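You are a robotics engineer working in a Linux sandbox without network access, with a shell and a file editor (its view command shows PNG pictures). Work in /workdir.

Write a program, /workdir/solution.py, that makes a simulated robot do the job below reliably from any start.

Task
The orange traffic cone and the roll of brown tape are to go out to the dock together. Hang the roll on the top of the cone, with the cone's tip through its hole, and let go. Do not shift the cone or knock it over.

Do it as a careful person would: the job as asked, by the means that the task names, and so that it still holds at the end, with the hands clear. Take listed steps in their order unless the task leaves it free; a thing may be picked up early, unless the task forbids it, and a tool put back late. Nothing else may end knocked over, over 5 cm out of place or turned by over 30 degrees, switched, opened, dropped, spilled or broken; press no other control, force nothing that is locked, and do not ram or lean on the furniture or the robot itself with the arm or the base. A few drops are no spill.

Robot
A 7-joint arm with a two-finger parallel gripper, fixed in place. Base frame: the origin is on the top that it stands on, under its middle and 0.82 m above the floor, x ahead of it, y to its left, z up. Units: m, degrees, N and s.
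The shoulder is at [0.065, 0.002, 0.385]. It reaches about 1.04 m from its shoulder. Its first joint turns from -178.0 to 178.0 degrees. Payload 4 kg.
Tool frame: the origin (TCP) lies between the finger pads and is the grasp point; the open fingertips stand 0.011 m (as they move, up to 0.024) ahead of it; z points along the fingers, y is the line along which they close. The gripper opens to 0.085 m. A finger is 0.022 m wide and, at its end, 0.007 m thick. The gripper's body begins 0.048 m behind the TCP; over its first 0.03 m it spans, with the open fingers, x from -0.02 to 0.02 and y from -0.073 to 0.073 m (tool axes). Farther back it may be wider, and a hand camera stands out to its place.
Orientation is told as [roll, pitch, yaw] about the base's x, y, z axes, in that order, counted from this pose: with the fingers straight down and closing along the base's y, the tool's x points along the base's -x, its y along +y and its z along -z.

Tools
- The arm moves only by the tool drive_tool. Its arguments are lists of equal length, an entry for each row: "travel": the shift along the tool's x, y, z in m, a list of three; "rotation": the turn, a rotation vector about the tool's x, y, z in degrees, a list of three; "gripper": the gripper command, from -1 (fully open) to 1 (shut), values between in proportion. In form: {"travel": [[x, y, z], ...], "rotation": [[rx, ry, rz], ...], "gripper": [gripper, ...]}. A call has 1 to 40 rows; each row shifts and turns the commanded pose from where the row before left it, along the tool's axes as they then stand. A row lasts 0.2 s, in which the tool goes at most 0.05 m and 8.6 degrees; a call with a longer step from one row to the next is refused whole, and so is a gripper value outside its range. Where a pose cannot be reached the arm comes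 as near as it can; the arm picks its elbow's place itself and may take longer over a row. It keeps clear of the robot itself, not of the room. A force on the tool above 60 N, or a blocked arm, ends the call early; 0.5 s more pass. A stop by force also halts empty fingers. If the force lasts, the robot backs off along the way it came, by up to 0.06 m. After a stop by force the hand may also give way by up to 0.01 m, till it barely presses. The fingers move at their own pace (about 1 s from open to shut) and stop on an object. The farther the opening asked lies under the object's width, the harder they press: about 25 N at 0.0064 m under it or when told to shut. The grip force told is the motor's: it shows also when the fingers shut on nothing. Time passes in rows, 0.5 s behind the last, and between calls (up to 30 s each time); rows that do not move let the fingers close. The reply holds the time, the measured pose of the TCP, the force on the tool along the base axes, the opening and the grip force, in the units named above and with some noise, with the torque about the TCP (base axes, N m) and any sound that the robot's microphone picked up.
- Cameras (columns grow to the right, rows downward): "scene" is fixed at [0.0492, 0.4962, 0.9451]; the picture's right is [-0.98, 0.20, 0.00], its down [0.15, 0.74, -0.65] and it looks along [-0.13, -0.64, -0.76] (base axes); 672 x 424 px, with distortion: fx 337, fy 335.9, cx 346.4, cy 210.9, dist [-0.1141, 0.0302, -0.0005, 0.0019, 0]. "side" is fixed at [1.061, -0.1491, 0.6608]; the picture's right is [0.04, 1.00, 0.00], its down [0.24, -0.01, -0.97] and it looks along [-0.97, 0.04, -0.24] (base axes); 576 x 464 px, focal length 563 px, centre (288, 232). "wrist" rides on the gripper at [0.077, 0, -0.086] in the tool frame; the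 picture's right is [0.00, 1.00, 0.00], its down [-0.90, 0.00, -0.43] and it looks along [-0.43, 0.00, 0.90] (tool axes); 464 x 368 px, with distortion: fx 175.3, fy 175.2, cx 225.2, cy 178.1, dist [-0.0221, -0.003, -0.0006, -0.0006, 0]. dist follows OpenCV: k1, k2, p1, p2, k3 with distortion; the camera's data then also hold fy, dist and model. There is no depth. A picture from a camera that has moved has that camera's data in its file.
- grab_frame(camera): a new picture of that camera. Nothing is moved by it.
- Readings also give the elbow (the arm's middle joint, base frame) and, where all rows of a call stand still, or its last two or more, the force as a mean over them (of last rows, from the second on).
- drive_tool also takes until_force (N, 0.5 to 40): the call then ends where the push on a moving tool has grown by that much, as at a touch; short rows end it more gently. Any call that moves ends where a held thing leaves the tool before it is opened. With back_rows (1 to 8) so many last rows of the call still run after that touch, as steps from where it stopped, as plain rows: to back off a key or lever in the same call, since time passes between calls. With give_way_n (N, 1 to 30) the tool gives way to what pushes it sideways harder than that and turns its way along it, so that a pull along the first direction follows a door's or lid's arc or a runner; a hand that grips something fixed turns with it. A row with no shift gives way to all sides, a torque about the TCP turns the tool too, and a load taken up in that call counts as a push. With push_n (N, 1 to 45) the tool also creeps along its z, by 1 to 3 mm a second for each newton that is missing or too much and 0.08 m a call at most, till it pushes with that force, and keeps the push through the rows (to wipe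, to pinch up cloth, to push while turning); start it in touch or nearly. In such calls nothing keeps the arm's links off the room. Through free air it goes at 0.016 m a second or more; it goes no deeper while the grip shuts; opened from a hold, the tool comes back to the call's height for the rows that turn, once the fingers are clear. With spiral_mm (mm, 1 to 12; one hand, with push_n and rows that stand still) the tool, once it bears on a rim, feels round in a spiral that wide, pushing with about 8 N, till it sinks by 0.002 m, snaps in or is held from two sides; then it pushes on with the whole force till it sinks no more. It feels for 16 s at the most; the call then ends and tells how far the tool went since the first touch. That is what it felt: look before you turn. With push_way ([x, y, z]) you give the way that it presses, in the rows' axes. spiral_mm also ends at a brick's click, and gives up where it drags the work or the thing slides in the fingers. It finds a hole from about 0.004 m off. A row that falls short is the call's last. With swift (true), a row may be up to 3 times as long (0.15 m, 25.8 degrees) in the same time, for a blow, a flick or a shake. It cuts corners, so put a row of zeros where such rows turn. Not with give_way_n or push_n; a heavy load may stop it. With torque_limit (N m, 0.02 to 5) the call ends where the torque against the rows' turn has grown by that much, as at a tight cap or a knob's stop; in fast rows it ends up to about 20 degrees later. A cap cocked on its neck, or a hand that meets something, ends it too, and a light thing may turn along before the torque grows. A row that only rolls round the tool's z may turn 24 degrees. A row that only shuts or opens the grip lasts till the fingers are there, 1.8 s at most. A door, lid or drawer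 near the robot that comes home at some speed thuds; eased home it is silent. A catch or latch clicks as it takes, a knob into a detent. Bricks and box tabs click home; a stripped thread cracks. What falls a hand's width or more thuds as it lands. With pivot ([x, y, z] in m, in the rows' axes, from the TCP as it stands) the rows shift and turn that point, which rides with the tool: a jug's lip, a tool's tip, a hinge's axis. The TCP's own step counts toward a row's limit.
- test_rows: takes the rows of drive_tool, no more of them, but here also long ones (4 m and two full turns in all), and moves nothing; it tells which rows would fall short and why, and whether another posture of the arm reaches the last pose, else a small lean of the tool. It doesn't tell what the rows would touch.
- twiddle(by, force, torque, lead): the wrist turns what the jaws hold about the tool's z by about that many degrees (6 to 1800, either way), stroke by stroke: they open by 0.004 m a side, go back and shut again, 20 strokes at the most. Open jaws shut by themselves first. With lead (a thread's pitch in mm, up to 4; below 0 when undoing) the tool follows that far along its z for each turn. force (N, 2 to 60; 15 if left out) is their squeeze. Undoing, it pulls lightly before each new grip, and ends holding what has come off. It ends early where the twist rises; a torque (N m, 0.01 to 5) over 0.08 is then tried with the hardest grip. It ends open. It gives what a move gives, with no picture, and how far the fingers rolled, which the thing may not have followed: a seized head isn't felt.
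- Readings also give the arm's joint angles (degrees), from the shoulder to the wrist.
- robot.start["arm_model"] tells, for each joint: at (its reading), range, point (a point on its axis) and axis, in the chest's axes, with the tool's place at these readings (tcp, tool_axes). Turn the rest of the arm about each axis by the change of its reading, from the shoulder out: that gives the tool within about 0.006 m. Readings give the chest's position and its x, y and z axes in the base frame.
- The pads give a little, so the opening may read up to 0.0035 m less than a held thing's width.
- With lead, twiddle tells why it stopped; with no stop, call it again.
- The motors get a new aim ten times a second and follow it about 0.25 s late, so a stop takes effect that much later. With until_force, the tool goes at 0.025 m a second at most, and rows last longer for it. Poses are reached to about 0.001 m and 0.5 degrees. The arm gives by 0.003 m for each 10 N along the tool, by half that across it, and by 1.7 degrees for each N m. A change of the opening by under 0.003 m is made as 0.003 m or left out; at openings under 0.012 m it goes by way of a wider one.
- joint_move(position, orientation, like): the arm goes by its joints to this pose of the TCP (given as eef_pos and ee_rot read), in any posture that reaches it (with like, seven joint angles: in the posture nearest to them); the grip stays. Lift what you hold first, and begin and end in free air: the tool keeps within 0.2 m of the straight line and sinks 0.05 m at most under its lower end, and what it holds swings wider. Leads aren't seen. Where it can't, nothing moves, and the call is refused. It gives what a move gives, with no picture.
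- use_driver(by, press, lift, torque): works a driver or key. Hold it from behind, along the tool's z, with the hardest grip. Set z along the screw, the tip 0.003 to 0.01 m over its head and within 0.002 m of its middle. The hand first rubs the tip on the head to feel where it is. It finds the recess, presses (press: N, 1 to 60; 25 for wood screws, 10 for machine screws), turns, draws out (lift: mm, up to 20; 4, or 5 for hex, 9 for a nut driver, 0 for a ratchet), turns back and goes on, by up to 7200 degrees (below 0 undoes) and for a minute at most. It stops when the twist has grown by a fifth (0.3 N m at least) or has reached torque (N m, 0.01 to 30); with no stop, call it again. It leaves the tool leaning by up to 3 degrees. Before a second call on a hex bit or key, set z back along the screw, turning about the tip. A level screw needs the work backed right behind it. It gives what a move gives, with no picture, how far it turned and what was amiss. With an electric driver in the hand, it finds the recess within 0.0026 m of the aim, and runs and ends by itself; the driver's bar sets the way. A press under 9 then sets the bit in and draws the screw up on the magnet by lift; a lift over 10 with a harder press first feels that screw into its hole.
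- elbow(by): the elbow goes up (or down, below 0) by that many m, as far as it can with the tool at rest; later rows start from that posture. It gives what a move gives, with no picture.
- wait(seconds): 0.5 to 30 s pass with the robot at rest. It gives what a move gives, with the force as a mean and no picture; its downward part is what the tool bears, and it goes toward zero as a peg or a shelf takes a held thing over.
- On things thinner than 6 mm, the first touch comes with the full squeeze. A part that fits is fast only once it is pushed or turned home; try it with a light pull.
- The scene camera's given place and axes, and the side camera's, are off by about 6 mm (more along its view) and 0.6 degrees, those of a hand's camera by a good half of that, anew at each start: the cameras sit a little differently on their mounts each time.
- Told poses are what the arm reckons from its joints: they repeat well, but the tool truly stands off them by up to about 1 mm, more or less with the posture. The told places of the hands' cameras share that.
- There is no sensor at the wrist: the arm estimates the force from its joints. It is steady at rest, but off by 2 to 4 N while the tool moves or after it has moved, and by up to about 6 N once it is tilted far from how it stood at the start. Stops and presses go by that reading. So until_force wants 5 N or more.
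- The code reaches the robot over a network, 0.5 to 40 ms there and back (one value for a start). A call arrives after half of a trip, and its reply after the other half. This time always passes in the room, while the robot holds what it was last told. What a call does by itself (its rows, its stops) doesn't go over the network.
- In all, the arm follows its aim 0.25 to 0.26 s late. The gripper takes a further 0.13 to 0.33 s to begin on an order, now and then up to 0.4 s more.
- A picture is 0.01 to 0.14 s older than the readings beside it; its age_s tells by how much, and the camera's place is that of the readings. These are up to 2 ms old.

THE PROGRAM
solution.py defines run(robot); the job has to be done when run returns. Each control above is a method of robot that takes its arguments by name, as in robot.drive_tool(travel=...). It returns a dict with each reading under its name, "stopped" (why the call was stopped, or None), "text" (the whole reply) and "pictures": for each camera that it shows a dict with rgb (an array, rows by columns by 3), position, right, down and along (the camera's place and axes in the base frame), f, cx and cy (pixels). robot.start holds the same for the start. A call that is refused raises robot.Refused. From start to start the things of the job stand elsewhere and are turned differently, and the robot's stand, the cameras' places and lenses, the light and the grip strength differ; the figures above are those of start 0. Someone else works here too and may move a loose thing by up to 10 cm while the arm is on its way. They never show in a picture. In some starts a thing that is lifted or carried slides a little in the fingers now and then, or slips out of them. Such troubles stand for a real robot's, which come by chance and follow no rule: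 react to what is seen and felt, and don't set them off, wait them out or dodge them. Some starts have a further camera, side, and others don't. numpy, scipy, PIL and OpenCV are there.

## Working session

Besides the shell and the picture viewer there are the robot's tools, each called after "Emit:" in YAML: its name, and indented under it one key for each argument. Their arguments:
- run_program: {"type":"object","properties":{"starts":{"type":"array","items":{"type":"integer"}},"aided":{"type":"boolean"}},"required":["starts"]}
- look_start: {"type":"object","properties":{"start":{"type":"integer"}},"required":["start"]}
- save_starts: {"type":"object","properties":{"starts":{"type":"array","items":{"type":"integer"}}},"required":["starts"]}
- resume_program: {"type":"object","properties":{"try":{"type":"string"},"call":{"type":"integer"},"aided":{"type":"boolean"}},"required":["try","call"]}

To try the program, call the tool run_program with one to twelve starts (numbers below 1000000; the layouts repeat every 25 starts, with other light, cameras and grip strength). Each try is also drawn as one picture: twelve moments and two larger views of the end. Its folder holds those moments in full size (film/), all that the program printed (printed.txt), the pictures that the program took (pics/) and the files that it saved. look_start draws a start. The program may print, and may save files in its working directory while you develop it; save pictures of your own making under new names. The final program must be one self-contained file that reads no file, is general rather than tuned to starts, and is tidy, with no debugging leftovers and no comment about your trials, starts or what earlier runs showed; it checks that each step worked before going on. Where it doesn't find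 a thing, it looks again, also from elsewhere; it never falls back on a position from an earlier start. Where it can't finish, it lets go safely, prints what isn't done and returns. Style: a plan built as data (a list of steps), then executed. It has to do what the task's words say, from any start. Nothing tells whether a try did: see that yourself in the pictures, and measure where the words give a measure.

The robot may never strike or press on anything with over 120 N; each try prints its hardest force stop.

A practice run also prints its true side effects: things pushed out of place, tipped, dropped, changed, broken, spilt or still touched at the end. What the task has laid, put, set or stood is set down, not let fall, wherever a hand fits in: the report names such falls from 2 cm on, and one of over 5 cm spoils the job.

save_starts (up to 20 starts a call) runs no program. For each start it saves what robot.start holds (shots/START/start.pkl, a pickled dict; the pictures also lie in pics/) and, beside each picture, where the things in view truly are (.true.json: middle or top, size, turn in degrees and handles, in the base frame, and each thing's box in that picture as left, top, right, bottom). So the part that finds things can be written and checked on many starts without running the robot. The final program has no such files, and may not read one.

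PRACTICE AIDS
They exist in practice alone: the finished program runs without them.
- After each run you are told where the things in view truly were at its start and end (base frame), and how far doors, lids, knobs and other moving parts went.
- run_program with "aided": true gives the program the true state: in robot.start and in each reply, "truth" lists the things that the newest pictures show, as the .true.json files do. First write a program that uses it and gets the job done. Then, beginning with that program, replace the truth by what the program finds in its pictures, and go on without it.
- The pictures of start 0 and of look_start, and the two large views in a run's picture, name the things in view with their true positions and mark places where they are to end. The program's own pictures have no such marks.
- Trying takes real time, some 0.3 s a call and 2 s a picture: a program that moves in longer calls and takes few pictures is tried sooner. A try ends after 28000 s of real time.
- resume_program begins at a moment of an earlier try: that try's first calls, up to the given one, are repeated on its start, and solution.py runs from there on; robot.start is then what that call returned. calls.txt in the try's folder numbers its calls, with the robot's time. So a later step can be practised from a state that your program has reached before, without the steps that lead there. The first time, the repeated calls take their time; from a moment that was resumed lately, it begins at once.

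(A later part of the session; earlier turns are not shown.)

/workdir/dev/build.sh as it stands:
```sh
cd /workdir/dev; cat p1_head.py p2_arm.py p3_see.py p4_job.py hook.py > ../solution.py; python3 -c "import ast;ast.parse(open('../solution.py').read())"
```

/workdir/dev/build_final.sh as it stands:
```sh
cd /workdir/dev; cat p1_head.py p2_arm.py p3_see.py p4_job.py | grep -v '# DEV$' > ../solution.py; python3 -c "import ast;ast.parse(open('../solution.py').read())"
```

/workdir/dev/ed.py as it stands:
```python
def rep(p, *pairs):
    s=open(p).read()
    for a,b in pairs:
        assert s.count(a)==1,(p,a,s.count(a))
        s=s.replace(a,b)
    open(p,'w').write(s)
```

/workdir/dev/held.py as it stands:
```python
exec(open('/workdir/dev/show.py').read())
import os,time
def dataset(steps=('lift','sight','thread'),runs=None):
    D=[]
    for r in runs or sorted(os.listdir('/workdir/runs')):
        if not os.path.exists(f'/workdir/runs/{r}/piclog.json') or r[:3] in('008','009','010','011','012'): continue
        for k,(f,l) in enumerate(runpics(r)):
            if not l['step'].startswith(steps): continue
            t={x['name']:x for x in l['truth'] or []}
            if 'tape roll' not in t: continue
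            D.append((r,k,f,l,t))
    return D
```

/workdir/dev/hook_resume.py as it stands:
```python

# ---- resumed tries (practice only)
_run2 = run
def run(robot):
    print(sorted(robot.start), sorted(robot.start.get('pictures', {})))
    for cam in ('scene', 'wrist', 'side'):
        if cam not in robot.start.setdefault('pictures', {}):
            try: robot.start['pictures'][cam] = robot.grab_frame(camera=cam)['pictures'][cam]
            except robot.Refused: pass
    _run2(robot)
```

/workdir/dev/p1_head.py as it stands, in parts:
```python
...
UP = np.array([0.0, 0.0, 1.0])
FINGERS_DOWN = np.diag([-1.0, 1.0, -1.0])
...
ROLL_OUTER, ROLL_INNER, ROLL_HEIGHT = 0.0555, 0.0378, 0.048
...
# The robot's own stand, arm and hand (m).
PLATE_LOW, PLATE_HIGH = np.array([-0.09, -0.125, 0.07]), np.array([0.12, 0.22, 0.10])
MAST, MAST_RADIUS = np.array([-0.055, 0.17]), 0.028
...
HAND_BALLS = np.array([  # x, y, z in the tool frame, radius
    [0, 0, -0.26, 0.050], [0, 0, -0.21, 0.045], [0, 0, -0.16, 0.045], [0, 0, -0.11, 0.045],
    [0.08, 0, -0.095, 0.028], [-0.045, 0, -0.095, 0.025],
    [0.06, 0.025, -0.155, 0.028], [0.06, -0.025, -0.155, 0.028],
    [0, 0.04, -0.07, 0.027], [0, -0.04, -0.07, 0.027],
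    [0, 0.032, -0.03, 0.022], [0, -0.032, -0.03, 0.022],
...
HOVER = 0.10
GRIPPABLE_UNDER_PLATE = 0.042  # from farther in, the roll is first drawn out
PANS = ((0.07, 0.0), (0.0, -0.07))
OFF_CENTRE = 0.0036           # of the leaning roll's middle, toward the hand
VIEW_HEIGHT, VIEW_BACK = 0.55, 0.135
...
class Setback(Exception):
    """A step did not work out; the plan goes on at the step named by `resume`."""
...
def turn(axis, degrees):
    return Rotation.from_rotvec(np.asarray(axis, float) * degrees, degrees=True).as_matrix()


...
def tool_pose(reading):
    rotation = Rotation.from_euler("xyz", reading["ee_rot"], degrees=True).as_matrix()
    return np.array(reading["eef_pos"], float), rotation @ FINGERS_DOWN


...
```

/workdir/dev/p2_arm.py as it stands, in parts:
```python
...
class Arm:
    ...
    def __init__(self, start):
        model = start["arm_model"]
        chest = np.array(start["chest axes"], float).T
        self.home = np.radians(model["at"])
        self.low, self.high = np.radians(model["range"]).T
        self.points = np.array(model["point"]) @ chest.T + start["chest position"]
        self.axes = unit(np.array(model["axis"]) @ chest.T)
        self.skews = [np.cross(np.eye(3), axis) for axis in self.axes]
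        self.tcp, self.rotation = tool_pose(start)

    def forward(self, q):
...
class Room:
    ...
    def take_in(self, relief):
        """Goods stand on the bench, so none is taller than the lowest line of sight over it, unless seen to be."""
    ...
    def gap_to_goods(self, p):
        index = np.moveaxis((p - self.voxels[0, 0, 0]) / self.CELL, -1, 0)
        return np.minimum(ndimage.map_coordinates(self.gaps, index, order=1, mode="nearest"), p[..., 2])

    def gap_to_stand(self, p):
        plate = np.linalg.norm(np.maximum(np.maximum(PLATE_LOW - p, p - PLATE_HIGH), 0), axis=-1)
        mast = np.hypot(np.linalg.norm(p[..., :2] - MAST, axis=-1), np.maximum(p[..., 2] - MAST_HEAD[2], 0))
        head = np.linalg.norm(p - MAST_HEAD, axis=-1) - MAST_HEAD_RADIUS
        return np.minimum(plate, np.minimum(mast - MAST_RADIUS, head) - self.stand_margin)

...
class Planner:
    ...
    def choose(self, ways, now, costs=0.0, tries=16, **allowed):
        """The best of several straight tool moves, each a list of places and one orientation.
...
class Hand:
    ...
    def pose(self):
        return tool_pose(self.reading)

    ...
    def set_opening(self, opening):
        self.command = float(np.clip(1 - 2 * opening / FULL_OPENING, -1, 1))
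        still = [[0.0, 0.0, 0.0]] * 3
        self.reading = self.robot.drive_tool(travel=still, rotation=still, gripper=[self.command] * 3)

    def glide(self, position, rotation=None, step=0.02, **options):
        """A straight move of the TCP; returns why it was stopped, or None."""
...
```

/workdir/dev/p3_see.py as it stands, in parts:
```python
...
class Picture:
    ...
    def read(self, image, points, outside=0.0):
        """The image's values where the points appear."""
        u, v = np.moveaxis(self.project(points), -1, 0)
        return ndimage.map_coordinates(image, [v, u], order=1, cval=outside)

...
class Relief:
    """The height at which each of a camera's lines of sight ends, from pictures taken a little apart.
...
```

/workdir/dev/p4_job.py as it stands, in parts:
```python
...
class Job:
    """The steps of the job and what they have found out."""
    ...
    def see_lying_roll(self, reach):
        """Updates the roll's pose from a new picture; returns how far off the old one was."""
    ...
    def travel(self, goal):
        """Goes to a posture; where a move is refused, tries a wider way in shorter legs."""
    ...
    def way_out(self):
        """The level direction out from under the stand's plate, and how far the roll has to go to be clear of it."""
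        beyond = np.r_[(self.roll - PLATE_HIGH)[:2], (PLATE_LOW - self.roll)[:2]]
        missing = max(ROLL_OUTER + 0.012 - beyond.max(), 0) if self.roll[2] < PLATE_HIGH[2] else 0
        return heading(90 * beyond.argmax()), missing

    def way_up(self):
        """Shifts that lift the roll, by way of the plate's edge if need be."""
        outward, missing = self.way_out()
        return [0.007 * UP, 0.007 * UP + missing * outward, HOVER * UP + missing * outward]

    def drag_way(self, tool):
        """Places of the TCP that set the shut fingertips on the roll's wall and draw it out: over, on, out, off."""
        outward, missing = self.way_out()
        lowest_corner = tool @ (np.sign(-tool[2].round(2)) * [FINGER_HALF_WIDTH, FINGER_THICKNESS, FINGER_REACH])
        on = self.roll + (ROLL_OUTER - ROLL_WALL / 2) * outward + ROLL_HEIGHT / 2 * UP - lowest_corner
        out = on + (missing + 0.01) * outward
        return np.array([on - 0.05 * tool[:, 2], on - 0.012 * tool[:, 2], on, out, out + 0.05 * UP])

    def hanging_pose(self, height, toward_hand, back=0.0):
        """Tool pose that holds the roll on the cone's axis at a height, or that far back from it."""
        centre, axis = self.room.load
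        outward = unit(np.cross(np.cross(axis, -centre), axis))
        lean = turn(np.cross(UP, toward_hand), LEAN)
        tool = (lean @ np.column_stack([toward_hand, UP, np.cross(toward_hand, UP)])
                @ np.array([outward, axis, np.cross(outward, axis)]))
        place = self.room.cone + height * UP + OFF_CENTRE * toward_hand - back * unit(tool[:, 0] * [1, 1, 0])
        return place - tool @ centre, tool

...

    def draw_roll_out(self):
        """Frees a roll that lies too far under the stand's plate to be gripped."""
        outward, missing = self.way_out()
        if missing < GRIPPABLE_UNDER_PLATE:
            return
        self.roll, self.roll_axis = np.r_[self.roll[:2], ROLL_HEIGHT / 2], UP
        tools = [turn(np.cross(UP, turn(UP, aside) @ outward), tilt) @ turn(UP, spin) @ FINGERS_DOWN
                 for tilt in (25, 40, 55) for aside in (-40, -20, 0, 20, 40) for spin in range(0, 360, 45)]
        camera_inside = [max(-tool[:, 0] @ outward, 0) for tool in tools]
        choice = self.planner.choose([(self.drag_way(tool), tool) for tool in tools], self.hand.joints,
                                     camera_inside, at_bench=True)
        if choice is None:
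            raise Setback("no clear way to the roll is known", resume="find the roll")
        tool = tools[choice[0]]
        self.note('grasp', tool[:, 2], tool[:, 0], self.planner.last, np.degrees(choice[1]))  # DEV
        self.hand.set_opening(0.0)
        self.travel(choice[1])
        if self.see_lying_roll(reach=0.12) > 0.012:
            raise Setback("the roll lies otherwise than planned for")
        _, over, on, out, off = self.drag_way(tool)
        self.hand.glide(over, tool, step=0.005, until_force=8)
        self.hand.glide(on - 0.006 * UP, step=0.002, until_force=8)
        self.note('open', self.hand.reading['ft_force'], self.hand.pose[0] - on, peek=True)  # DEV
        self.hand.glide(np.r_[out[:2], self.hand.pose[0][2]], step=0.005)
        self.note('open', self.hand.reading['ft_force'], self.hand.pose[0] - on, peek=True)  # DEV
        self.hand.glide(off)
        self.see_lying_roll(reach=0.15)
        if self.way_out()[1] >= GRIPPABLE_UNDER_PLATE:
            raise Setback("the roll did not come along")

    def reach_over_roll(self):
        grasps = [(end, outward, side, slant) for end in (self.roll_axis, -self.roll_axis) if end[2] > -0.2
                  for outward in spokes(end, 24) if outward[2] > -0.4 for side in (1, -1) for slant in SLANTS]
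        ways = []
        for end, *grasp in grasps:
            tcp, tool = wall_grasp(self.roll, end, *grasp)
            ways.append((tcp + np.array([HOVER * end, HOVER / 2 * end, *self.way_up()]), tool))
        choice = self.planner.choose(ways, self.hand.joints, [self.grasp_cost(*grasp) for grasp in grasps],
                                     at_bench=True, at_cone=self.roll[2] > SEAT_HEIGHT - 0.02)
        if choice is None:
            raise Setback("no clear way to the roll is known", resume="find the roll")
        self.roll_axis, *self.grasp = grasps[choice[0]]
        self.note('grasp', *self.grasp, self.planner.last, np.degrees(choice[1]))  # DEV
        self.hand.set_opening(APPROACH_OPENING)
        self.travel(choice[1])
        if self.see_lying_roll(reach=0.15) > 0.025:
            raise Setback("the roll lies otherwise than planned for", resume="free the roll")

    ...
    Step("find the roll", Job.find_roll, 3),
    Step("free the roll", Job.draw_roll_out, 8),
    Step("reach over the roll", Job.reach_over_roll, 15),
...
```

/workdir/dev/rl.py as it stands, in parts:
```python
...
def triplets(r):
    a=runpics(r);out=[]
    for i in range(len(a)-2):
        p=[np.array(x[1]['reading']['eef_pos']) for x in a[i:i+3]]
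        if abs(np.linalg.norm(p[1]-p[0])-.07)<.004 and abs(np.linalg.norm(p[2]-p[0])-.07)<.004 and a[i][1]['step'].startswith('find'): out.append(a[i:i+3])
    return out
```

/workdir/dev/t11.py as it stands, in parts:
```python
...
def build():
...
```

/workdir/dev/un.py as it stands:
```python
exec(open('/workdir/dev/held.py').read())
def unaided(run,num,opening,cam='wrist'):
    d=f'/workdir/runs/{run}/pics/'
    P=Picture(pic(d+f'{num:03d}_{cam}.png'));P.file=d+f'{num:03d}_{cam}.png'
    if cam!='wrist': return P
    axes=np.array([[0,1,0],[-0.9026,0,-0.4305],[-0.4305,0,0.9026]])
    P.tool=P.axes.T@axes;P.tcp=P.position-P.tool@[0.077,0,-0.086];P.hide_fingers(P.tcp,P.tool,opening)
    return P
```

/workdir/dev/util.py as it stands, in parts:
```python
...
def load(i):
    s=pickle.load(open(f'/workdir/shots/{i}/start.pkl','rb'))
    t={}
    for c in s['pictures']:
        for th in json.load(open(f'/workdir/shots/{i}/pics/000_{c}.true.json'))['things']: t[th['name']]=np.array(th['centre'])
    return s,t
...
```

View /workdir/runs/027_start100/film.png

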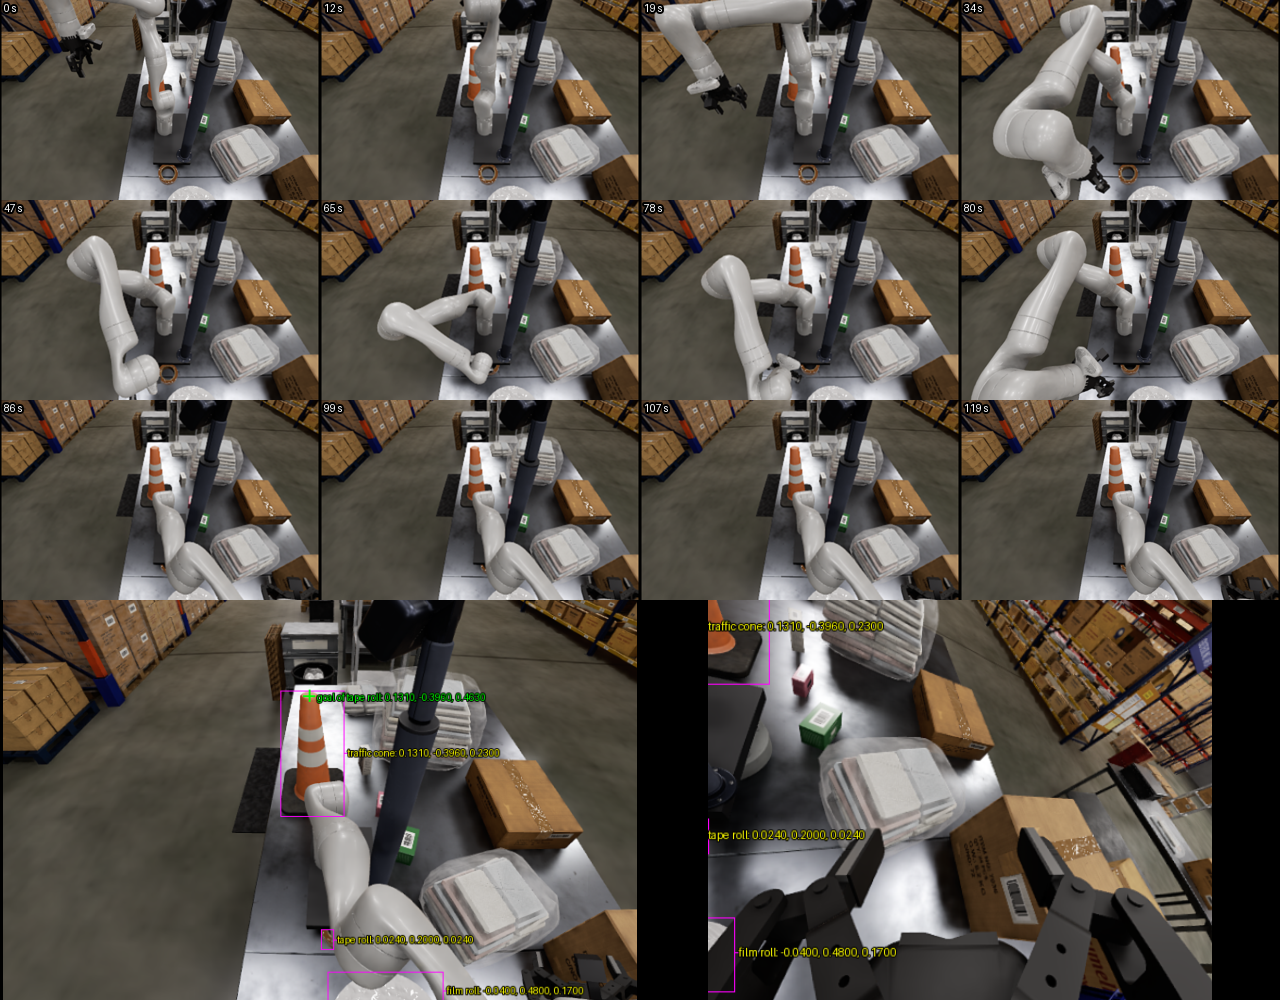

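```bash
cd /workdir/dev; python3 - <<'EOF'
exec(open('/workdir/dev/un.py').read())
np.set_printoptions(precision=5)
for i in (0,3,11):
    s,_=load(i);m=s['arm_model'];chest=np.array(s['chest axes']).T
    if i==0: print(m)
    t,R=tool_pose(s);print(chest@m['tcp']+s['chest position']-t, np.degrees(Rotation.from_matrix(chest@np.array(m['tool_axes']).T@R.T).as_rotvec()))
EOF
```

```text
{'at': [108.99, -22.62, 74.28, 70.82, 23.94, 113.79, 154.0], 'range': [[-175.0, 175.0], [-126.0, 126.0], [-175.0, 175.0], [2.0, 145.0], [-175.0, 175.0], [-117.0, 117.0], [-175.0, 175.0]], 'point': [[0.06, 0.0, -0.1283], [0.0651, 0.0017, 0.0], [0.0974, -0.0727, 0.1942], [0.1203, -0.1444, 0.3908], [0.2885, -0.0563, 0.4769], [0.3758, -0.0138, 0.5194], [0.3755, -0.014, 0.352]], 'axis': [[0.0, 0.0, 1.0], [-0.9456, -0.3254, 0.0], [-0.1252, 0.3637, -0.9231], [-0.5453, 0.752, 0.3702], [-0.8239, -0.3997, -0.4017], [-0.4359, 0.9, -0.0015], [0.001, 0.0022, 1.0]], 'slides': [False, False, False, False, False, False, False], 'tcp': [0.3754, -0.0143, 0.2099], 'tool_axes': [[-1.0, 0.0027, 0.001], [0.0027, 1.0, -0.0022], [-0.001, -0.0022, -1.0]]}
[ 0.00019  0.00015 -0.0001 ] [-0.02627 -0.04279  0.02236]
[-0.0002 -0.0004  0.    ] [ 0.03697  0.01718 -0.00574]
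[0.     0.0001 0.    ] [0.02865 0.00573 0.02865]
```

```bash
cd /workdir/dev; python3 - <<'EOF'
from ed import rep
rep('p2_arm.py',("        self.tcp, self.rotation = tool_pose(start)\n",
"""        self.tcp = chest @ model["tcp"] + start["chest position"]
        self.rotation = Rotation.from_matrix(chest @ np.array(model["tool_axes"]).T).as_matrix()
"""))
EOF
cat > build_resume.sh <<'EOF'
cd /workdir/dev; sh build.sh; sed -i 's/^_VERBOSE = False/_VERBOSE = True/' ../solution.py; cat hook_resume.py >> ../solution.py
EOF
sh build_resume.sh
```

```text
(no output)
```

Emit:
resume_program:
  try: "025_start100"
  call: 47
  aided: true

```text
start 100: the program ran to its end; ended at 387 s after 140 calls; force stops 0; side effects: none; picture: runs/028_start100/film.png
truly, at the start (base frame, m): tape roll middle [0.036, 0.255, 0.024], turned 81.0 degrees; traffic cone middle [0.131, -0.396, 0.23], turned 1.0 degrees
truly, at the end (base frame, m): tape roll middle [0.024, 0.2, 0.024], turned 81.0 degrees; traffic cone middle [0.131, -0.396, 0.23], turned 1.0 degrees; film roll middle [-0.04, 0.48, 0.17], turned 180.0 degrees
ue [0.024 0.2   0.024] 0
free the roll: no clear way to the roll is known
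   38 coarse roll 1.5207 [0.021 0.196 0.024] 
   45 survey 1.3817 [0.0247 0.2034 0.024 ] [0. 0. 1.] true [0.024 0.2   0.024] 0
   45 survey 1.5414 [0.0312 0.1957 0.0562] [-0.7064 -0.032   0.7071] true [0.024 0.2   0.024] 0
free the roll: no clear way to the roll is known
   48 coarse roll 1.4628 [0.021 0.196 0.024] 
   58 survey 1.3951 [0.0356 0.1956 0.0626] [0. 0. 1.] true [0.024 0.2   0.024] 0
   58 survey 1.5546 [0.0269 0.1956 0.0562] [-0.7064 -0.032   0.7071] true [0.024 0.2   0.024] 0
free the roll: no clear way to the roll is known
   61 coarse roll 1.388 [0.028 0.196 0.024] 
   69 survey 1.5398 [0.0172 0.2025 0.024 ] [0. 0. 1.] true [0.024 0.2   0.024] 0
free the roll: no clear way to the roll is known
   72 coarse roll 1.4903 [0.021 0.196 0.024] 
   OFF 76 [ 48. -70. -19.  95. -26. 114. -48.] [57.5, -65.9, -27.3, 94.2, -22.1, 108.4, -60.3] from [56.1, -58.1, -3.7, 86.2, -18.0, 113.0, -34.5]
   83 survey 0.4801 [ 0.1558 -0.37    0.024 ] [0. 0. 1.] true [0.024 0.2   0.024] 0
   83 survey 0.7639 [0.0144 0.1907 0.0555] [-0.991   0.1339  0.    ] true [0.024 0.2   0.024] 0
   89 survey 0.5974 [ 0.1524 -0.3728  0.024 ] [0. 0. 1.] true [0.024 0.2   0.024] 0
   89 survey 0.7453 [ 0.1463 -0.3542  0.0562] [0.7064 0.032  0.7071] true [0.024 0.2   0.024] 0
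   OFF 92 [  84.  -53.  -45.  110.   45.   96. -133.] [90.1, -47.6, -48.6, 109.8, 48.3, 102.7, -139.7] from [90.4, -47.1, -73.4, 115.7, 38.9, 111.8, -126.7]
   OFF 93 [  79.  -57.  -18.  104.   52.   81. -141.] [91.2, -53.6, -22.8, 103.7, 59.8, 93.3, -148.7] from [90.1, -47.6, -48.6, 109.8, 48.3, 102.7, -139.7]
   105 survey 0.7254 [-0.8208 -0.1518  0.092 ] [0. 0. 1.] true [0.024 0.2   0.024] 0
   105 survey 0.9585 [-0.5959 -0.4697  0.0555] [-0.991   0.1339  0.    ] true [0.024 0.2   0.024] 0
   119 survey 1.622 [0.0228 0.1964 0.024 ] [0. 0. 1.] true [0.024 0.2   0.024] 0
free the roll: no clear way to the roll is known
   122 coarse roll 1.5746 [0.021 0.196 0.024] 
   129 survey 1.4075 [0.0264 0.2044 0.024 ] [0. 0. 1.] true [0.024 0.2   0.024] 0
free the roll: no clear way to the roll is known
   132 coarse roll 1.3406 [0.021 0.196 0.024] 
   138 survey 1.3332 [0.0357 0.1957 0.0627] [0. 0. 1.] true [0.024 0.2   0.024] 0
   138 survey 1.5631 [0.027  0.1957 0.0562] [-0.7064 -0.032   0.7071] true [0.024 0.2   0.024] 0
free the roll: no clear way to the roll is known
Not done: could not free the roll, so the roll may not hang on the cone.
```

```bash
cd /workdir/dev; cat > t22.py <<'EOF'
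exec(open('/workdir/dev/un.py').read())
s,_=load(0)
class Rb: start=s
Job.note=lambda *a,**k:None
job=Job(Rb);room=job.room;room.cone=np.array([0.131,-0.396,0])
print(len(triplets('028_start100')))
for tr in triplets('028_start100')[:3]: room.take_in(Relief([mk(*x) for x in tr]))
job.roll=np.array([0.024,0.2,0.024]);outward,missing=job.way_out();print(outward,missing)
if __name__=='__main__':
  for tilt in (10,25,40,55):
    for aside in (-80,-60,-40,-20,0,20,40):
        row=[]
        for spin in range(0,360,45):
            tool=turn(np.cross(UP, turn(UP, aside) @ outward), tilt) @ turn(UP, spin) @ FINGERS_DOWN
            W=job.drag_way(tool);c=W[:,None]+HAND_BALLS[:,:3]@tool.T
            st=(room.gap_to_stand(c)-HAND_BALLS[:,3]).min();g=(room.gap_to_goods(c)-HAND_BALLS[:,3])[:,:-4].min()
            ok=job.planner.choose([(W,tool)],np.zeros(7),at_bench=True) if min(st,g)>0.005 else None
            row.append('%4d/%4d%s'%(1e3*st,1e3*g,' ' if ok is None else '*'))
        print('%3d %3d'%(tilt,aside),*row)
EOF
python3 t22.py
```

```text
11
[0. 1. 0.] 0.0875
 10 -80  -18/ -17   -19/ -19    -4/  -9   -10/ -25   -18/ -17   -19/ -21    -4/ -28   -10/ -28 
 10 -60  -16/ -26   -15/ -24    -1/ -16    -7/ -25   -16/ -21   -15/ -25    -1/ -28    -7/ -28 
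 10 -40  -14/ -28   -18/ -21     0/ -23   -14/ -24   -14/ -27   -18/ -22     0/ -28   -14/ -28 
 10 -20  -14/ -41   -17/ -30     2/ -35   -14/ -28   -14/ -41   -16/ -30     2/ -35   -14/ -28 
 10   0  -14/ -47   -21/ -48     3/ -46   -15/ -43   -14/ -47   -15/ -48     3/ -46   -15/ -43 
 10  20  -14/ -50   -26/ -47     2/ -49   -16/ -47   -14/ -50   -14/ -47     2/ -49   -16/ -47 
 10  40  -14/ -45   -31/ -39    -5/ -41   -18/ -39   -14/ -45   -14/ -39     0/ -41   -18/ -39 
 25 -80  -18/ -12   -16/ -19    -2/  -7    -4/ -17   -18/ -11   -16/ -19    -2/ -22    -4/ -28 
 25 -60  -13/ -28    -9/ -27     4/ -25     2/ -25   -13/ -23    -9/ -27     4/ -28     2/ -28 
 25 -40  -10/ -39   -12/ -27     7/ -32    -9/ -25   -10/ -39   -12/ -27     7/ -32    -9/ -28 
 25 -20   -8/ -50    -8/ -48     7/ -50    -7/ -45    -8/ -50    -8/ -48     7/ -50    -7/ -45 
 25   0   -8/ -50    -7/ -50     8/ -50    -7/ -50    -8/ -50    -7/ -50     8/ -50    -7/ -50 
 25  20   -8/ -50    -7/ -50     7/ -50    -8/ -50    -8/ -50    -7/ -50     7/ -50    -8/ -50 
 25  40  -10/ -50    -9/ -50     0/ -50   -12/ -50   -10/ -50    -9/ -50     7/ -50   -12/ -50 
 40 -80  -21/  -6   -15/  -8    -2/   9    -5/ -15   -21/  -6   -15/  -8    -2/   0    -2/ -28 
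 40 -60  -10/ -28    -3/ -27     8/  -4     7/ -25   -10/ -23    -3/ -27     8/ -17     7/ -28 
 40 -40   -4/ -34    -6/ -28    10/ -30    -3/ -25    -4/ -34    -6/ -27    10/ -30    -3/ -28 
 40 -20   -1/ -45    -2/ -45    12/ -45     0/ -45    -1/ -45    -2/ -45    12/ -45     0/ -45 
 40   0    0/ -50     0/ -50    13/ -50     0/ -50     0/ -50     0/ -50    13/ -50     0/ -50 
 40  20   -1/ -50     0/ -50    12/ -50    -2/ -50    -1/ -50     0/ -50    12/ -50    -2/ -50 
 40  40   -4/ -50    -3/ -50     6/ -50    -6/ -50    -4/ -50    -3/ -50    10/ -50    -6/ -50 
 55 -80  -22/   6   -18/  -4     0/  11    -2/   6   -22/   6   -18/  -4     0/  11    -5/ -13 
 55 -60   -6/ -28     1/ -27    12/  -8     6/ -13    -6/ -11     1/ -27    12/ -14    11/ -28 
 55 -40    1/ -28    -2/ -27    13/ -27     2/ -25     1/ -27    -2/ -27    13/ -28     2/ -28 
 55 -20    7/ -45     4/ -45    15/ -45     7/ -45     7/ -45     4/ -45    15/ -45     7/ -45 
 55   0    7/ -50     8/ -50    18/ -50     8/ -50     7/ -50     8/ -50    18/ -50     8/ -50 
 55  20    7/ -50     7/ -50    15/ -50     4/ -50     7/ -50     7/ -50    15/ -50     4/ -50 
 55  40    1/ -50     2/ -50    13/ -50    -2/ -50     1/ -50     2/ -50    13/ -50    -2/ -50 
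```

```bash
cd /workdir/dev; python3 - <<'EOF'
from ed import rep
rep('p1_head.py',("PLATE_LOW, PLATE_HIGH = np.array([-0.09, -0.125, 0.07]), np.array([0.12, 0.22, 0.10])","PLATE_LOW, PLATE_HIGH = np.array([-0.09, -0.125, 0.07]), np.array([0.123, 0.217, 0.103])"),
("GRIPPABLE_UNDER_PLATE = 0.042  # from farther in, the roll is first drawn out\n","GRIPPABLE_UNDER_PLATE = 0.042  # from farther in, the roll is first drawn out\nDRAG_STROKE = 0.04\n"))
rep('p4_job.py',("        out = on + (missing + 0.01) * outward\n","        out = on + DRAG_STROKE * outward\n"),
("""        outward, missing = self.way_out()
        lowest_corner""","""        outward, _ = self.way_out()
        lowest_corner"""),
("out, out + 0.05 * UP])","out, out - 0.03 * tool[:, 2]])"))
EOF
sed -i 's/for tilt in (10,25,40,55)/for tilt in (25,40,50,60)/; s/(-80,-60,-40,-20,0,20,40)/(-90,-75,-60,-45,-30,0)/' t22.py; python3 t22.py
```

```text
11
[0. 1. 0.] 0.08449999999999999
 25 -90  -22/  25   -17/  18     6/  32*   -9/  25   -22/  25   -17/  18     6/   7*   -9/   5 
 25 -75  -19/  28   -12/  28     1/  38    -2/  22   -19/  30   -12/  28     1/   5    -2/ -11 
 25 -60  -15/   5    -6/  16     7/  24*    3/   6   -15/  22    -6/  15     7/  -8     3/ -26 
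 25 -45   -9/ -17    -6/   5     9/   7*    0/   1    -9/   2    -6/   5     9/ -25     0/ -28 
 25 -30   -6/ -28    -6/ -19    10/ -22    -5/ -14    -6/ -28    -6/ -19    10/ -28    -5/ -28 
 25   0   -5/ -50    -4/ -50    11/ -50    -4/ -50    -5/ -50    -4/ -50    11/ -50    -4/ -50 
 40 -90  -22/  12   -20/  15     2/  18   -14/  17   -22/  12   -20/  15     2/  21    -8/  15 
 40 -75  -21/  24    -9/  29     4/  33    -6/  29   -21/  24    -9/  29     4/  10     1/  -3 
 40 -60   -9/   1     0/  13    11/  22*    4/   5    -9/  19     0/  13    11/  -6    10/ -25 
 40 -45   -2/ -28     0/   1    12/   2     5/  -7    -2/   2     0/   1    12/ -24     5/ -28 
 40 -30    0/ -28    -1/ -14    14/ -21     1/ -12     0/ -22    -1/ -14    14/ -28     1/ -28 
 40   0    2/ -50     2/ -50    16/ -50     2/ -50     2/ -50     2/ -50    16/ -50     2/ -50 
 50 -90  -22/   8   -27/  16    -1/  14   -10/   8   -22/   8   -27/  16     1/  17   -17/  26 
 50 -75  -18/  23   -10/  30     5/  21*   -5/  30   -18/  23   -10/  30     5/  18*    1/  -2 
 50 -60   -5/   5     3/  12    14/  24*    2/   6    -5/  21     3/  12    14/   0    13/ -25 
 50 -45    1/ -28     2/  -4    14/   1     9/ -12     1/  -1     2/  -4    14/ -17     9/ -28 
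 50 -30    5/ -28     2/ -28    16/ -18     6/ -25     5/ -23     2/ -14    16/ -28     6/ -28 
 50   0    7/ -50     8/ -50    19/ -50     8/ -50     7/ -50     8/ -50    19/ -50     8/ -50 
 60 -90  -25/  -6   -27/  -8   -17/  -8   -11/  -4   -25/  -6   -27/  -8   -14/  -8   -11/  -4 
 60 -75  -16/  24    -8/  21     3/   7     2/  20   -16/  16    -8/  21    -1/   7     4/   0 
 60 -60   -1/  13     6/  12*   16/  20*    9/   4    -1/  19     6/  12*   16/   5*   16/ -28 
 60 -45    5/ -23     5/  -9    16/   3    13/ -12     5/  -2     5/  -9    16/ -13    13/ -28 
 60 -30   10/ -28     5/ -28    18/ -21    11/ -25    10/ -26     5/ -22    18/ -28    11/ -28 
 60   0   13/ -50    13/ -50    22/ -50    13/ -50    13/ -50    13/ -50    22/ -50    13/ -50 
```

```bash
cd /workdir/dev; python3 - <<'EOF'
s=open('p4_job.py').read()
a=s.index('    def draw_roll_out');b=s.index('    def reach_over_roll')
s=s[:a]+'''    def free_roll(self):
        """Draws the roll out, stroke by stroke, if it lies too far under the stand's plate to be gripped."""
        while (missing := self.way_out()[1]) > GRIPPABLE_UNDER_PLATE:
            self.roll, self.roll_axis = np.r_[self.roll[:2], ROLL_HEIGHT / 2], UP
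            self.drag_roll()
            if self.way_out()[1] > missing - 0.01:
                raise Setback("the roll did not come along")

'''+s[b:]
a=s.index('    def hanging_pose')
s=s[:a]+'''    def drag_roll(self):
        """One stroke out from under the plate, with the fingertips pressed on the roll's wall."""
        outward, _ = self.way_out()
        tools = [turn(np.cross(UP, turn(UP, aside) @ outward), tilt) @ turn(UP, spin) @ FINGERS_DOWN
                 for tilt in (25, 40, 55) for aside in range(-60, 61, 20) for spin in range(0, 360, 45)]
        choice = self.planner.choose([(self.drag_way(tool), tool) for tool in tools], self.hand.joints, at_bench=True)
        if choice is None:
            raise Setback("no clear way to the roll is known", resume="find the roll")
        tool = tools[choice[0]]
        self.note('grasp', tool[:, 2], tool[:, 0], self.planner.last, np.degrees(choice[1]))  # DEV
        self.hand.set_opening(0.0)
        self.travel(choice[1])
        if self.see_lying_roll(reach=0.12) > 0.015:
            raise Setback("the roll lies otherwise than planned for")
        _, over, on, out, off = self.drag_way(tool)
        if not self.hand.glide(over, tool, step=0.005, until_force=8):
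            self.hand.glide(on - 0.006 * UP, step=0.002, until_force=8)
            self.note('open', self.hand.reading['ft_force'], self.hand.pose[0] - on, peek=True)  # DEV
            self.hand.glide(np.r_[out[:2], self.hand.pose[0][2]], step=0.005, until_force=25)
            self.note('open', self.hand.reading['ft_force'], self.hand.pose[0] - on, peek=True)  # DEV
        self.hand.glide(self.hand.pose[0] + off - out)
        self.see_lying_roll(reach=0.06)

'''+s[a:]
s=s.replace('Job.draw_roll_out','Job.free_roll')
open('p4_job.py','w').write(s)
EOF
sh build_resume.sh
```

```text
(no output)
```

Emit:
resume_program:
  try: "025_start100"
  call: 47
  aided: true

```text
start 100: the program ran to its end; ended at 251 s after 110 calls; force stops 0; side effects: none; picture: runs/029_start100/film.png
truly, at the start (base frame, m): tape roll middle [0.036, 0.255, 0.024], turned 81.0 degrees; traffic cone middle [0.131, -0.396, 0.23], turned 1.0 degrees
truly, at the end (base frame, m): tape roll middle [0.023, 0.201, 0.024], turned 82.0 degrees; traffic cone middle [0.131, -0.396, 0.23], turned 1.0 degrees; film roll middle [-0.04, 0.48, 0.17], turned 180.0 degrees
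.1013 -0.9415  0.3214] [ 0.0142 25.0393  4.6171] [  84.7808   53.7265   29.5861  116.1401  -45.7388   65.8177 -109.3709] 
   81 roll share 0.80/1 w 0.0 [0.0268 0.2014 0.0273] tilt 3 ERR [3.8 0.4 3.3] true tilt 0
   ! 83 drive_tool 222.7 [0.0339, 0.2478, 0.0727] 0.0 stopped in row 9: the force on the tool changed by as much as was asked; the commanded pose now lies on the row's line, as far along as the tool got
   84 open [-0.1  3.6  3. ] [ 0.0012  0.0007 -0.0007] roll-cone [-108.  597.] z 0.024 tilt 0 cone [ 0.131 -0.396] 0
   86 open [-0.7 -0.5  1.6] [ 0.0006  0.0403 -0.0015] roll-cone [-108.  597.] z 0.024 tilt 0 cone [ 0.131 -0.396] 0
   88 roll share 0.89/1 w 0.0 [0.0255 0.2014 0.0269] tilt 2 ERR [2.5 0.4 2.9] true tilt 0
free the roll: the roll did not come along
   88 grasp [-0.5567 -0.3214 -0.766 ] [ 0.1013 -0.9415  0.3214] [ 0.0138 25.2383  4.6688] [  76.6635   51.2634   17.6017  115.9501  -39.098    59.4097 -117.0286] 
   91 roll share 0.77/1 w 0.0 [0.0275 0.2018 0.028 ] tilt 3 ERR [4.5 0.8 4. ] true tilt 0
   ! 93 drive_tool 235.2 [0.0354, 0.2492, 0.0728] 0.0 stopped in row 9: the force on the tool changed by as much as was asked; the commanded pose now lies on the row's line, as far along as the tool got
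   94 open [-1.8  0.9  1.7] [ 0.0024  0.0019 -0.0006] roll-cone [-108.  597.] z 0.024 tilt 0 cone [ 0.131 -0.396] 0
   96 open [-1.2 -1.1  1.4] [ 0.0006  0.039  -0.0004] roll-cone [-108.  597.] z 0.024 tilt 0 cone [ 0.131 -0.396] 0
   98 roll share 0.89/1 w 0.0 [0.0253 0.202  0.0264] tilt 2 ERR [2.3 1.  2.4] true tilt 0
free the roll: the roll did not come along
   98 grasp [-0.5567 -0.3214 -0.766 ] [ 0.1013 -0.9415  0.3214] [ 0.0142 25.3126  4.6031] [  77.1564   51.3842   18.3123  115.8728  -39.499    59.8134 -116.6052] 
   101 roll share 0.77/1 w 0.0 [0.0274 0.2016 0.0278] tilt 3 ERR [4.4 0.6 3.8] true tilt 0
   ! 103 drive_tool 247.5 [0.0349, 0.2487, 0.0728] 0.0 stopped in row 9: the force on the tool changed by as much as was asked; the commanded pose now lies on the row's line, as far along as the tool got
   104 open [-1.8  0.7  1.4] [ 0.002   0.0015 -0.0006] roll-cone [-108.  597.] z 0.024 tilt 0 cone [ 0.131 -0.396] 0
   106 open [-0.5 -0.1  0.9] [-0.0005  0.0399 -0.0006] roll-cone [-108.  597.] z 0.024 tilt 0 cone [ 0.131 -0.396] 0
   108 roll share 0.91/1 w 0.0 [0.0257 0.2021 0.0272] tilt 2 ERR [2.7 1.1 3.2] true tilt 0
free the roll: the roll did not come along
Not done: could not free the roll, so the roll may not hang on the cone.
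```

```bash
cd /workdir/dev; python3 - <<'EOF'
from ed import rep
rep('p4_job.py',("            self.hand.glide(np.r_[out[:2], self.hand.pose[0][2]], step=0.005, until_force=25)\n",
"""            press = dict(push_n=10, push_way=(-tool[2]).tolist())
            self.hand.glide(self.hand.pose[0] + 0.002 * outward, step=0.0003, **press)
            self.note('open', self.hand.reading['ft_force'], self.hand.pose[0] - on, peek=True)  # DEV
            self.hand.glide(np.r_[out[:2], self.hand.pose[0][2]], step=0.003, **press)
"""))
EOF
sh build_resume.sh; cat ../runs/029_start100/printed.txt | cut -c1-200 | head -20
```

```text
['arm_model', 'chest axes', 'chest position', 'ee_rot', 'eef_pos', 'elbow', 'ft_force', 'grip_width', 'gripper_force', 'joint angles', 'moment', 'pictures', 'stopped', 'taken', 'text', 'time_s', 'trut
   3 coarse cone 1.0524 [ 0.119 -0.406  0.   ] 
   4 cone [ 0.119 -0.406  0.   ] [ 0.127 -0.39   0.   ] [ 0.119 -0.406  0.   ] 0 [0 0] ERR [-12. -10.]
   11 cone [ 0.119 -0.406  0.   ] [ 0.107 -0.47   0.   ] [ 0.1325 -0.3945  0.    ] 74 [0.1345 0.1278] ERR [1.5 1.5]
   14 coarse roll 1.1861 [0.021 0.189 0.024] 
   24 survey 1.2017 [0.0259 0.1973 0.0587] [0. 0. 1.] true [0.024 0.2   0.024] 0
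   24 survey 1.5839 [0.0262 0.1898 0.0605] [-0.9193  0.092   0.3827] true [0.024 0.2   0.024] 0
free the roll: no clear way to the roll is known
   27 coarse roll 1.4045 [0.021 0.196 0.024] 
   35 survey 1.5354 [0.0176 0.2024 0.024 ] [0. 0. 1.] true [0.024 0.2   0.024] 0
   35 grasp [-0.5567 -0.3214 -0.766 ] [ 0.1013 -0.9415  0.3214] [ 0.0142 24.7157  5.053 ] [  81.371    52.1049   23.0867  116.5461  -43.0476   61.9371 -113.5287] 
   41 roll share 0.76/1 w 0.0 [0.0265 0.2012 0.0255] tilt 1 ERR [2.5 1.2 1.5] true tilt 0
   ! 43 drive_tool 172.4 [0.036, 0.2478, 0.0728] 0.0 stopped in row 9: the force on the tool changed by as much as was asked; the commanded pose now lies on the row's line, as far along as the tool go
   44 open [-1.7  2.6  2.6] [ 0.0024  0.0017 -0.0006] roll-cone [-108.  596.] z 0.024 tilt 0 cone [ 0.131 -0.396] 0
   46 open [ 0.1 -0.2  2.5] [ 0.      0.0397 -0.0001] roll-cone [-108.  597.] z 0.024 tilt 0 cone [ 0.131 -0.396] 0
   48 roll share 0.91/1 w 0.0 [0.025  0.2013 0.0249] tilt 1 ERR [2.  0.3 0.9] true tilt 0
free the roll: the roll did not come along
   48 grasp [-0.5567 -0.3214 -0.766 ] [ 0.1013 -0.9415  0.3214] [ 0.0136 25.1054  4.6599] [  80.8867   52.3698   23.9405  116.0725  -42.6452   62.6215 -112.8245] 
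   51 roll share 0.75/1 w 0.0 [0.0262 0.2019 0.0254] tilt 2 ERR [3.2 0.9 1.4] true tilt 0
   ! 53 drive_tool 184.8 [0.0356, 0.2488, 0.0727] 0.0 stopped in row 9: the force on the tool changed by as much as was asked; the commanded pose now lies on the row's line, as far along as the tool g
```

Emit:
resume_program:
  try: "025_start100"
  call: 47
  aided: true

```text
start 100: the program ran to its end; ended at 351 s after 152 calls; force stops 0; side effects: none; picture: runs/030_start100/film.png
truly, at the start (base frame, m): tape roll middle [0.036, 0.255, 0.024], turned 81.0 degrees; traffic cone middle [0.131, -0.396, 0.23], turned 1.0 degrees
truly, at the end (base frame, m): tape roll middle [0.129, -0.397, 0.429], turned -149.0 degrees; traffic cone middle [0.131, -0.396, 0.23], turned 1.0 degrees
 -0.2  1.1] [ 0.0005  0.0414 -0.0097] roll-cone [-114.  650.] z 0.024 tilt 0 cone [ 0.131 -0.396] 0
   105 roll share 0.96/1 w 0.0 [0.0181 0.2543 0.0237] tilt 0 ERR [ 1.1  0.3 -0.3] true tilt 0
   105 grasp [0.3158 0.9488 0.    ] 1 20 [0.0084 6.8574 8.3181] [ 30.1464  50.2043 -64.671  136.7003  66.0066  26.8009  16.9834] 
   113 roll share 0.99/1 w 0.0488 [0.0174 0.2524 0.0261] tilt 1 ERR [ 0.4 -1.6  2.1] true tilt 0
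   115 roll share 1.00/1 w 0.0488 [0.0172 0.2536 0.0239] tilt 1 ERR [ 0.2 -0.4 -0.1] true tilt 0
   117 roll share 0.98/1 w 0.0488 [0.0172 0.2533 0.024 ] tilt 0 ERR [ 0.2 -0.7 -0. ] true tilt 0
   123 roll share 1.00/1 w 0.0216 [0.0163 0.2843 0.1253] tilt 2 ERR [ 0.3 -0.7  0.3] true tilt 0
   123 place [-0.9848  0.1736  0.    ] [ 0.06   17.84    0.4758] [ 15.4507 -29.5002  58.0131  83.9806  37.3192  93.0981 -44.6724] 
carry the roll to the cone: no clear way for the arm
   123 place [-0.9848 -0.1736  0.    ] [ 0.06   17.7285  0.473 ] [ 20.6994 -34.3735  61.7022  79.9521  36.5999  93.972  -23.8328] 
carry the roll to the cone: no clear way for the arm
   123 place [-0.9397 -0.342   0.    ] [ 0.06   20.5929  0.4764] [ 19.6053 -31.1192  69.5513  77.1218  28.573   91.3223  -6.8183] 
   133 roll share 0.91/1 w 0.0212 [ 0.1289 -0.3984  0.5414] tilt 7 ERR [-0.1 -0.4 -0.6] true tilt 7
   133 cone [ 0.1324 -0.3945  0.    ] [ 0.2844 -0.2905  0.    ] [ 0.1304 -0.3957  0.    ] 33 [-0.0442  0.0534] ERR [-0.6  0.3]
   135 roll share 0.79/1 w 0.0212 [ 0.0744 -0.2721  0.5503] tilt 6 ERR [ 0.4 -0.1  0.3] true tilt 5
   135 cone [ 0.1324 -0.3945  0.    ] [ 0.1364 -0.3945  0.    ] [ 0.132  -0.3953  0.    ] 91 [-0.3327  0.1386] ERR [1.  0.7]
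   137 lowered 0.502 [ 0.0005 -0.0005 -0.0001] [-1.  -0.2  1.6] None 
   138 roll share 0.83/1 w 0.0212 [ 0.1292 -0.3969  0.502 ] tilt 6 ERR [0.2 0.1 0. ] true tilt 5
   138 cone [ 0.131  -0.3959  0.    ] 41 [-0.0937  0.0959] ERR [0.  0.1]
   140 lowered 0.47 [ 0.0006 -0.0002 -0.0004] [-0.9  1.3  0.6] None 
   141 roll share 0.84/1 w 0.0212 [ 0.1282 -0.3976  0.4696] tilt 6 ERR [ 0.2 -0.6 -0.4] true tilt 5
   141 cone [ 0.1307 -0.3968  0.    ] 31 [-0.0806  0.1161] ERR [-0.3 -0.8]
   144 lowered 0.4385 [ 0.0001  0.0004 -0.0003] [0.8 1.1 2.5] None roll-cone [-4. -1.] z 0.439 tilt 6 cone [ 0.131 -0.396] 0
   146 open [-1.7  0.9  3.6] 0.0256 roll-cone [-2. -1.] z 0.429 tilt 5 cone [ 0.131 -0.396] 0
   149 roll share 0.83/1 w 0.0256 [ 0.129  -0.3972  0.4303] tilt 4 ERR [-0.  -0.2  1.3] true tilt 5
Done: the roll hangs on the cone.
```

```bash
cd /workdir/runs/030_start100; cat printed.txt | cut -c1-210 | sed -n 10,66p
```

```text
   35 survey 1.5353 [0.018  0.2024 0.024 ] [0. 0. 1.] true [0.024 0.2   0.024] 0
   35 grasp [-0.5567 -0.3214 -0.766 ] [ 0.1013 -0.9415  0.3214] [ 0.0142 24.7432  5.0534] [  81.3174   52.111    23.0879  116.5141  -43.0017   61.954  -113.5245] 
   40 roll share 0.78/1 w 0.0 [0.0261 0.2016 0.0248] tilt 1 ERR [2.1 1.6 0.8] true tilt 0
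   ! 42 drive_tool 169.6 [0.0355, 0.248, 0.0728] 0.0 stopped in row 9: the force on the tool changed by as much as was asked; the commanded pose now lies on the row's line, as far along as the tool got
   43 open [0.1 2.6 0.4] [ 0.002   0.0015 -0.0006] roll-cone [-108.  596.] z 0.024 tilt 0 cone [ 0.131 -0.396] 0
   45 open [ 0.9 -0.5  9.4] [ 0.0021  0.0024 -0.0007] roll-cone [-108.  596.] z 0.024 tilt 1 cone [ 0.131 -0.396] 0
   47 open [0.6 0.3 3.2] [ 0.0004  0.0407 -0.0093] roll-cone [-110.  607.] z 0.024 tilt 0 cone [ 0.131 -0.396] 0
   49 roll share 0.92/1 w 0.0 [0.0232 0.2123 0.0262] tilt 1 ERR [2.2 1.3 2.2] true tilt 0
   49 grasp [-0.366  -0.2113 -0.9063] [ 0.0406 -0.9766  0.2113] [ 0.0133 15.7102  4.7634] [  81.4845   40.3991   10.9705  126.8796  -38.6395   39.6262 -126.2029] 
   53 roll share 0.85/1 w 0.0 [0.0236 0.2106 0.0268] tilt 2 ERR [ 2.6 -0.4  2.8] true tilt 0
   ! 55 drive_tool 186.6 [0.0259, 0.2534, 0.074] 0.0 stopped in row 10: the force on the tool changed by as much as was asked; the commanded pose now lies on the row's line, as far along as the tool got
   56 open [0.1 2.1 2.8] [ 0.0007  0.0007 -0.0002] roll-cone [-110.  607.] z 0.024 tilt 0 cone [ 0.131 -0.396] 0
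   58 open [ 1.  -1.5 11.8] [ 0.0009  0.0015 -0.0003] roll-cone [-110.  608.] z 0.024 tilt 0 cone [ 0.131 -0.396] 0
   60 open [-1.4 -2.1  9.4] [ 0.0001  0.0402 -0.0013] roll-cone [-112.  635.] z 0.035 tilt 12 cone [ 0.131 -0.396] 0
   62 roll share 0.95/1 w 0.0 [0.0212 0.2411 0.0258] tilt 2 ERR [2.2 1.1 1.8] true tilt 0
free the roll: no clear way to the roll is known
   66 coarse roll 1.2672 [0.021 0.238 0.024] 
   76 survey 1.5841 [0.0165 0.238  0.024 ] [0. 0. 1.] true [0.019 0.24  0.024] 0
free the roll: no clear way to the roll is known
   79 coarse roll 1.5619 [0.014 0.238 0.024] 
   89 survey 1.4751 [0.0217 0.2338 0.024 ] [0. 0. 1.] true [0.019 0.24  0.024] 0
   89 grasp [-0.7094 -0.4096 -0.5736] [ 0.1846 -0.8934  0.4096] [ 0.0094 39.2759  5.6395] [  62.0247   63.6242    0.736    95.9057  -27.1653   73.1969 -130.5189] 
   96 roll share 0.92/1 w 0.0 [0.0212 0.2407 0.023 ] tilt 1 ERR [ 2.2  0.7 -1. ] true tilt 0
   ! 98 drive_tool 256.2 [0.0374, 0.2901, 0.07] 0.0 stopped in row 9: the force on the tool changed by as much as was asked; the commanded pose now lies on the row's line, as far along as the tool got
   99 open [-1.3  0.   2.2] [ 0.0027  0.0015 -0.001 ] roll-cone [-113.  636.] z 0.024 tilt 0 cone [ 0.131 -0.396] 0
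   101 open [-0.1 -3.  11. ] [ 0.0025  0.0021 -0.0011] roll-cone [-113.  637.] z 0.024 tilt 0 cone [ 0.131 -0.396] 0
   103 open [-3.2 -0.2  1.1] [ 0.0005  0.0414 -0.0097] roll-cone [-114.  650.] z 0.024 tilt 0 cone [ 0.131 -0.396] 0
   105 roll share 0.96/1 w 0.0 [0.0181 0.2543 0.0237] tilt 0 ERR [ 1.1  0.3 -0.3] true tilt 0
   105 grasp [0.3158 0.9488 0.    ] 1 20 [0.0084 6.8574 8.3181] [ 30.1464  50.2043 -64.671  136.7003  66.0066  26.8009  16.9834] 
   113 roll share 0.99/1 w 0.0488 [0.0174 0.2524 0.0261] tilt 1 ERR [ 0.4 -1.6  2.1] true tilt 0
   115 roll share 1.00/1 w 0.0488 [0.0172 0.2536 0.0239] tilt 1 ERR [ 0.2 -0.4 -0.1] true tilt 0
   117 roll share 0.98/1 w 0.0488 [0.0172 0.2533 0.024 ] tilt 0 ERR [ 0.2 -0.7 -0. ] true tilt 0
   123 roll share 1.00/1 w 0.0216 [0.0163 0.2843 0.1253] tilt 2 ERR [ 0.3 -0.7  0.3] true tilt 0
   123 place [-0.9848  0.1736  0.    ] [ 0.06   17.84    0.4758] [ 15.4507 -29.5002  58.0131  83.9806  37.3192  93.0981 -44.6724] 
carry the roll to the cone: no clear way for the arm
   123 place [-0.9848 -0.1736  0.    ] [ 0.06   17.7285  0.473 ] [ 20.6994 -34.3735  61.7022  79.9521  36.5999  93.972  -23.8328] 
carry the roll to the cone: no clear way for the arm
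   123 place [-0.9397 -0.342   0.    ] [ 0.06   20.5929  0.4764] [ 19.6053 -31.1192  69.5513  77.1218  28.573   91.3223  -6.8183] 
   133 roll share 0.91/1 w 0.0212 [ 0.1289 -0.3984  0.5414] tilt 7 ERR [-0.1 -0.4 -0.6] true tilt 7
   133 cone [ 0.1324 -0.3945  0.    ] [ 0.2844 -0.2905  0.    ] [ 0.1304 -0.3957  0.    ] 33 [-0.0442  0.0534] ERR [-0.6  0.3]
   135 roll share 0.79/1 w 0.0212 [ 0.0744 -0.2721  0.5503] tilt 6 ERR [ 0.4 -0.1  0.3] true tilt 5
   135 cone [ 0.1324 -0.3945  0.    ] [ 0.1364 -0.3945  0.    ] [ 0.132  -0.3953  0.    ] 91 [-0.3327  0.1386] ERR [1.  0.7]
   137 lowered 0.502 [ 0.0005 -0.0005 -0.0001] [-1.  -0.2  1.6] None 
   138 roll share 0.83/1 w 0.0212 [ 0.1292 -0.3969  0.502 ] tilt 6 ERR [0.2 0.1 0. ] true tilt 5
   138 cone [ 0.131  -0.3959  0.    ] 41 [-0.0937  0.0959] ERR [0.  0.1]
   140 lowered 0.47 [ 0.0006 -0.0002 -0.0004] [-0.9  1.3  0.6] None 
   141 roll share 0.84/1 w 0.0212 [ 0.1282 -0.3976  0.4696] tilt 6 ERR [ 0.2 -0.6 -0.4] true tilt 5
   141 cone [ 0.1307 -0.3968  0.    ] 31 [-0.0806  0.1161] ERR [-0.3 -0.8]
   144 lowered 0.4385 [ 0.0001  0.0004 -0.0003] [0.8 1.1 2.5] None roll-cone [-4. -1.] z 0.439 tilt 6 cone [ 0.131 -0.396] 0
   146 open [-1.7  0.9  3.6] 0.0256 roll-cone [-2. -1.] z 0.429 tilt 5 cone [ 0.131 -0.396] 0
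   149 roll share 0.83/1 w 0.0256 [ 0.129  -0.3972  0.4303] tilt 4 ERR [-0.  -0.2  1.3] true tilt 5
Done: the roll hangs on the cone.
```

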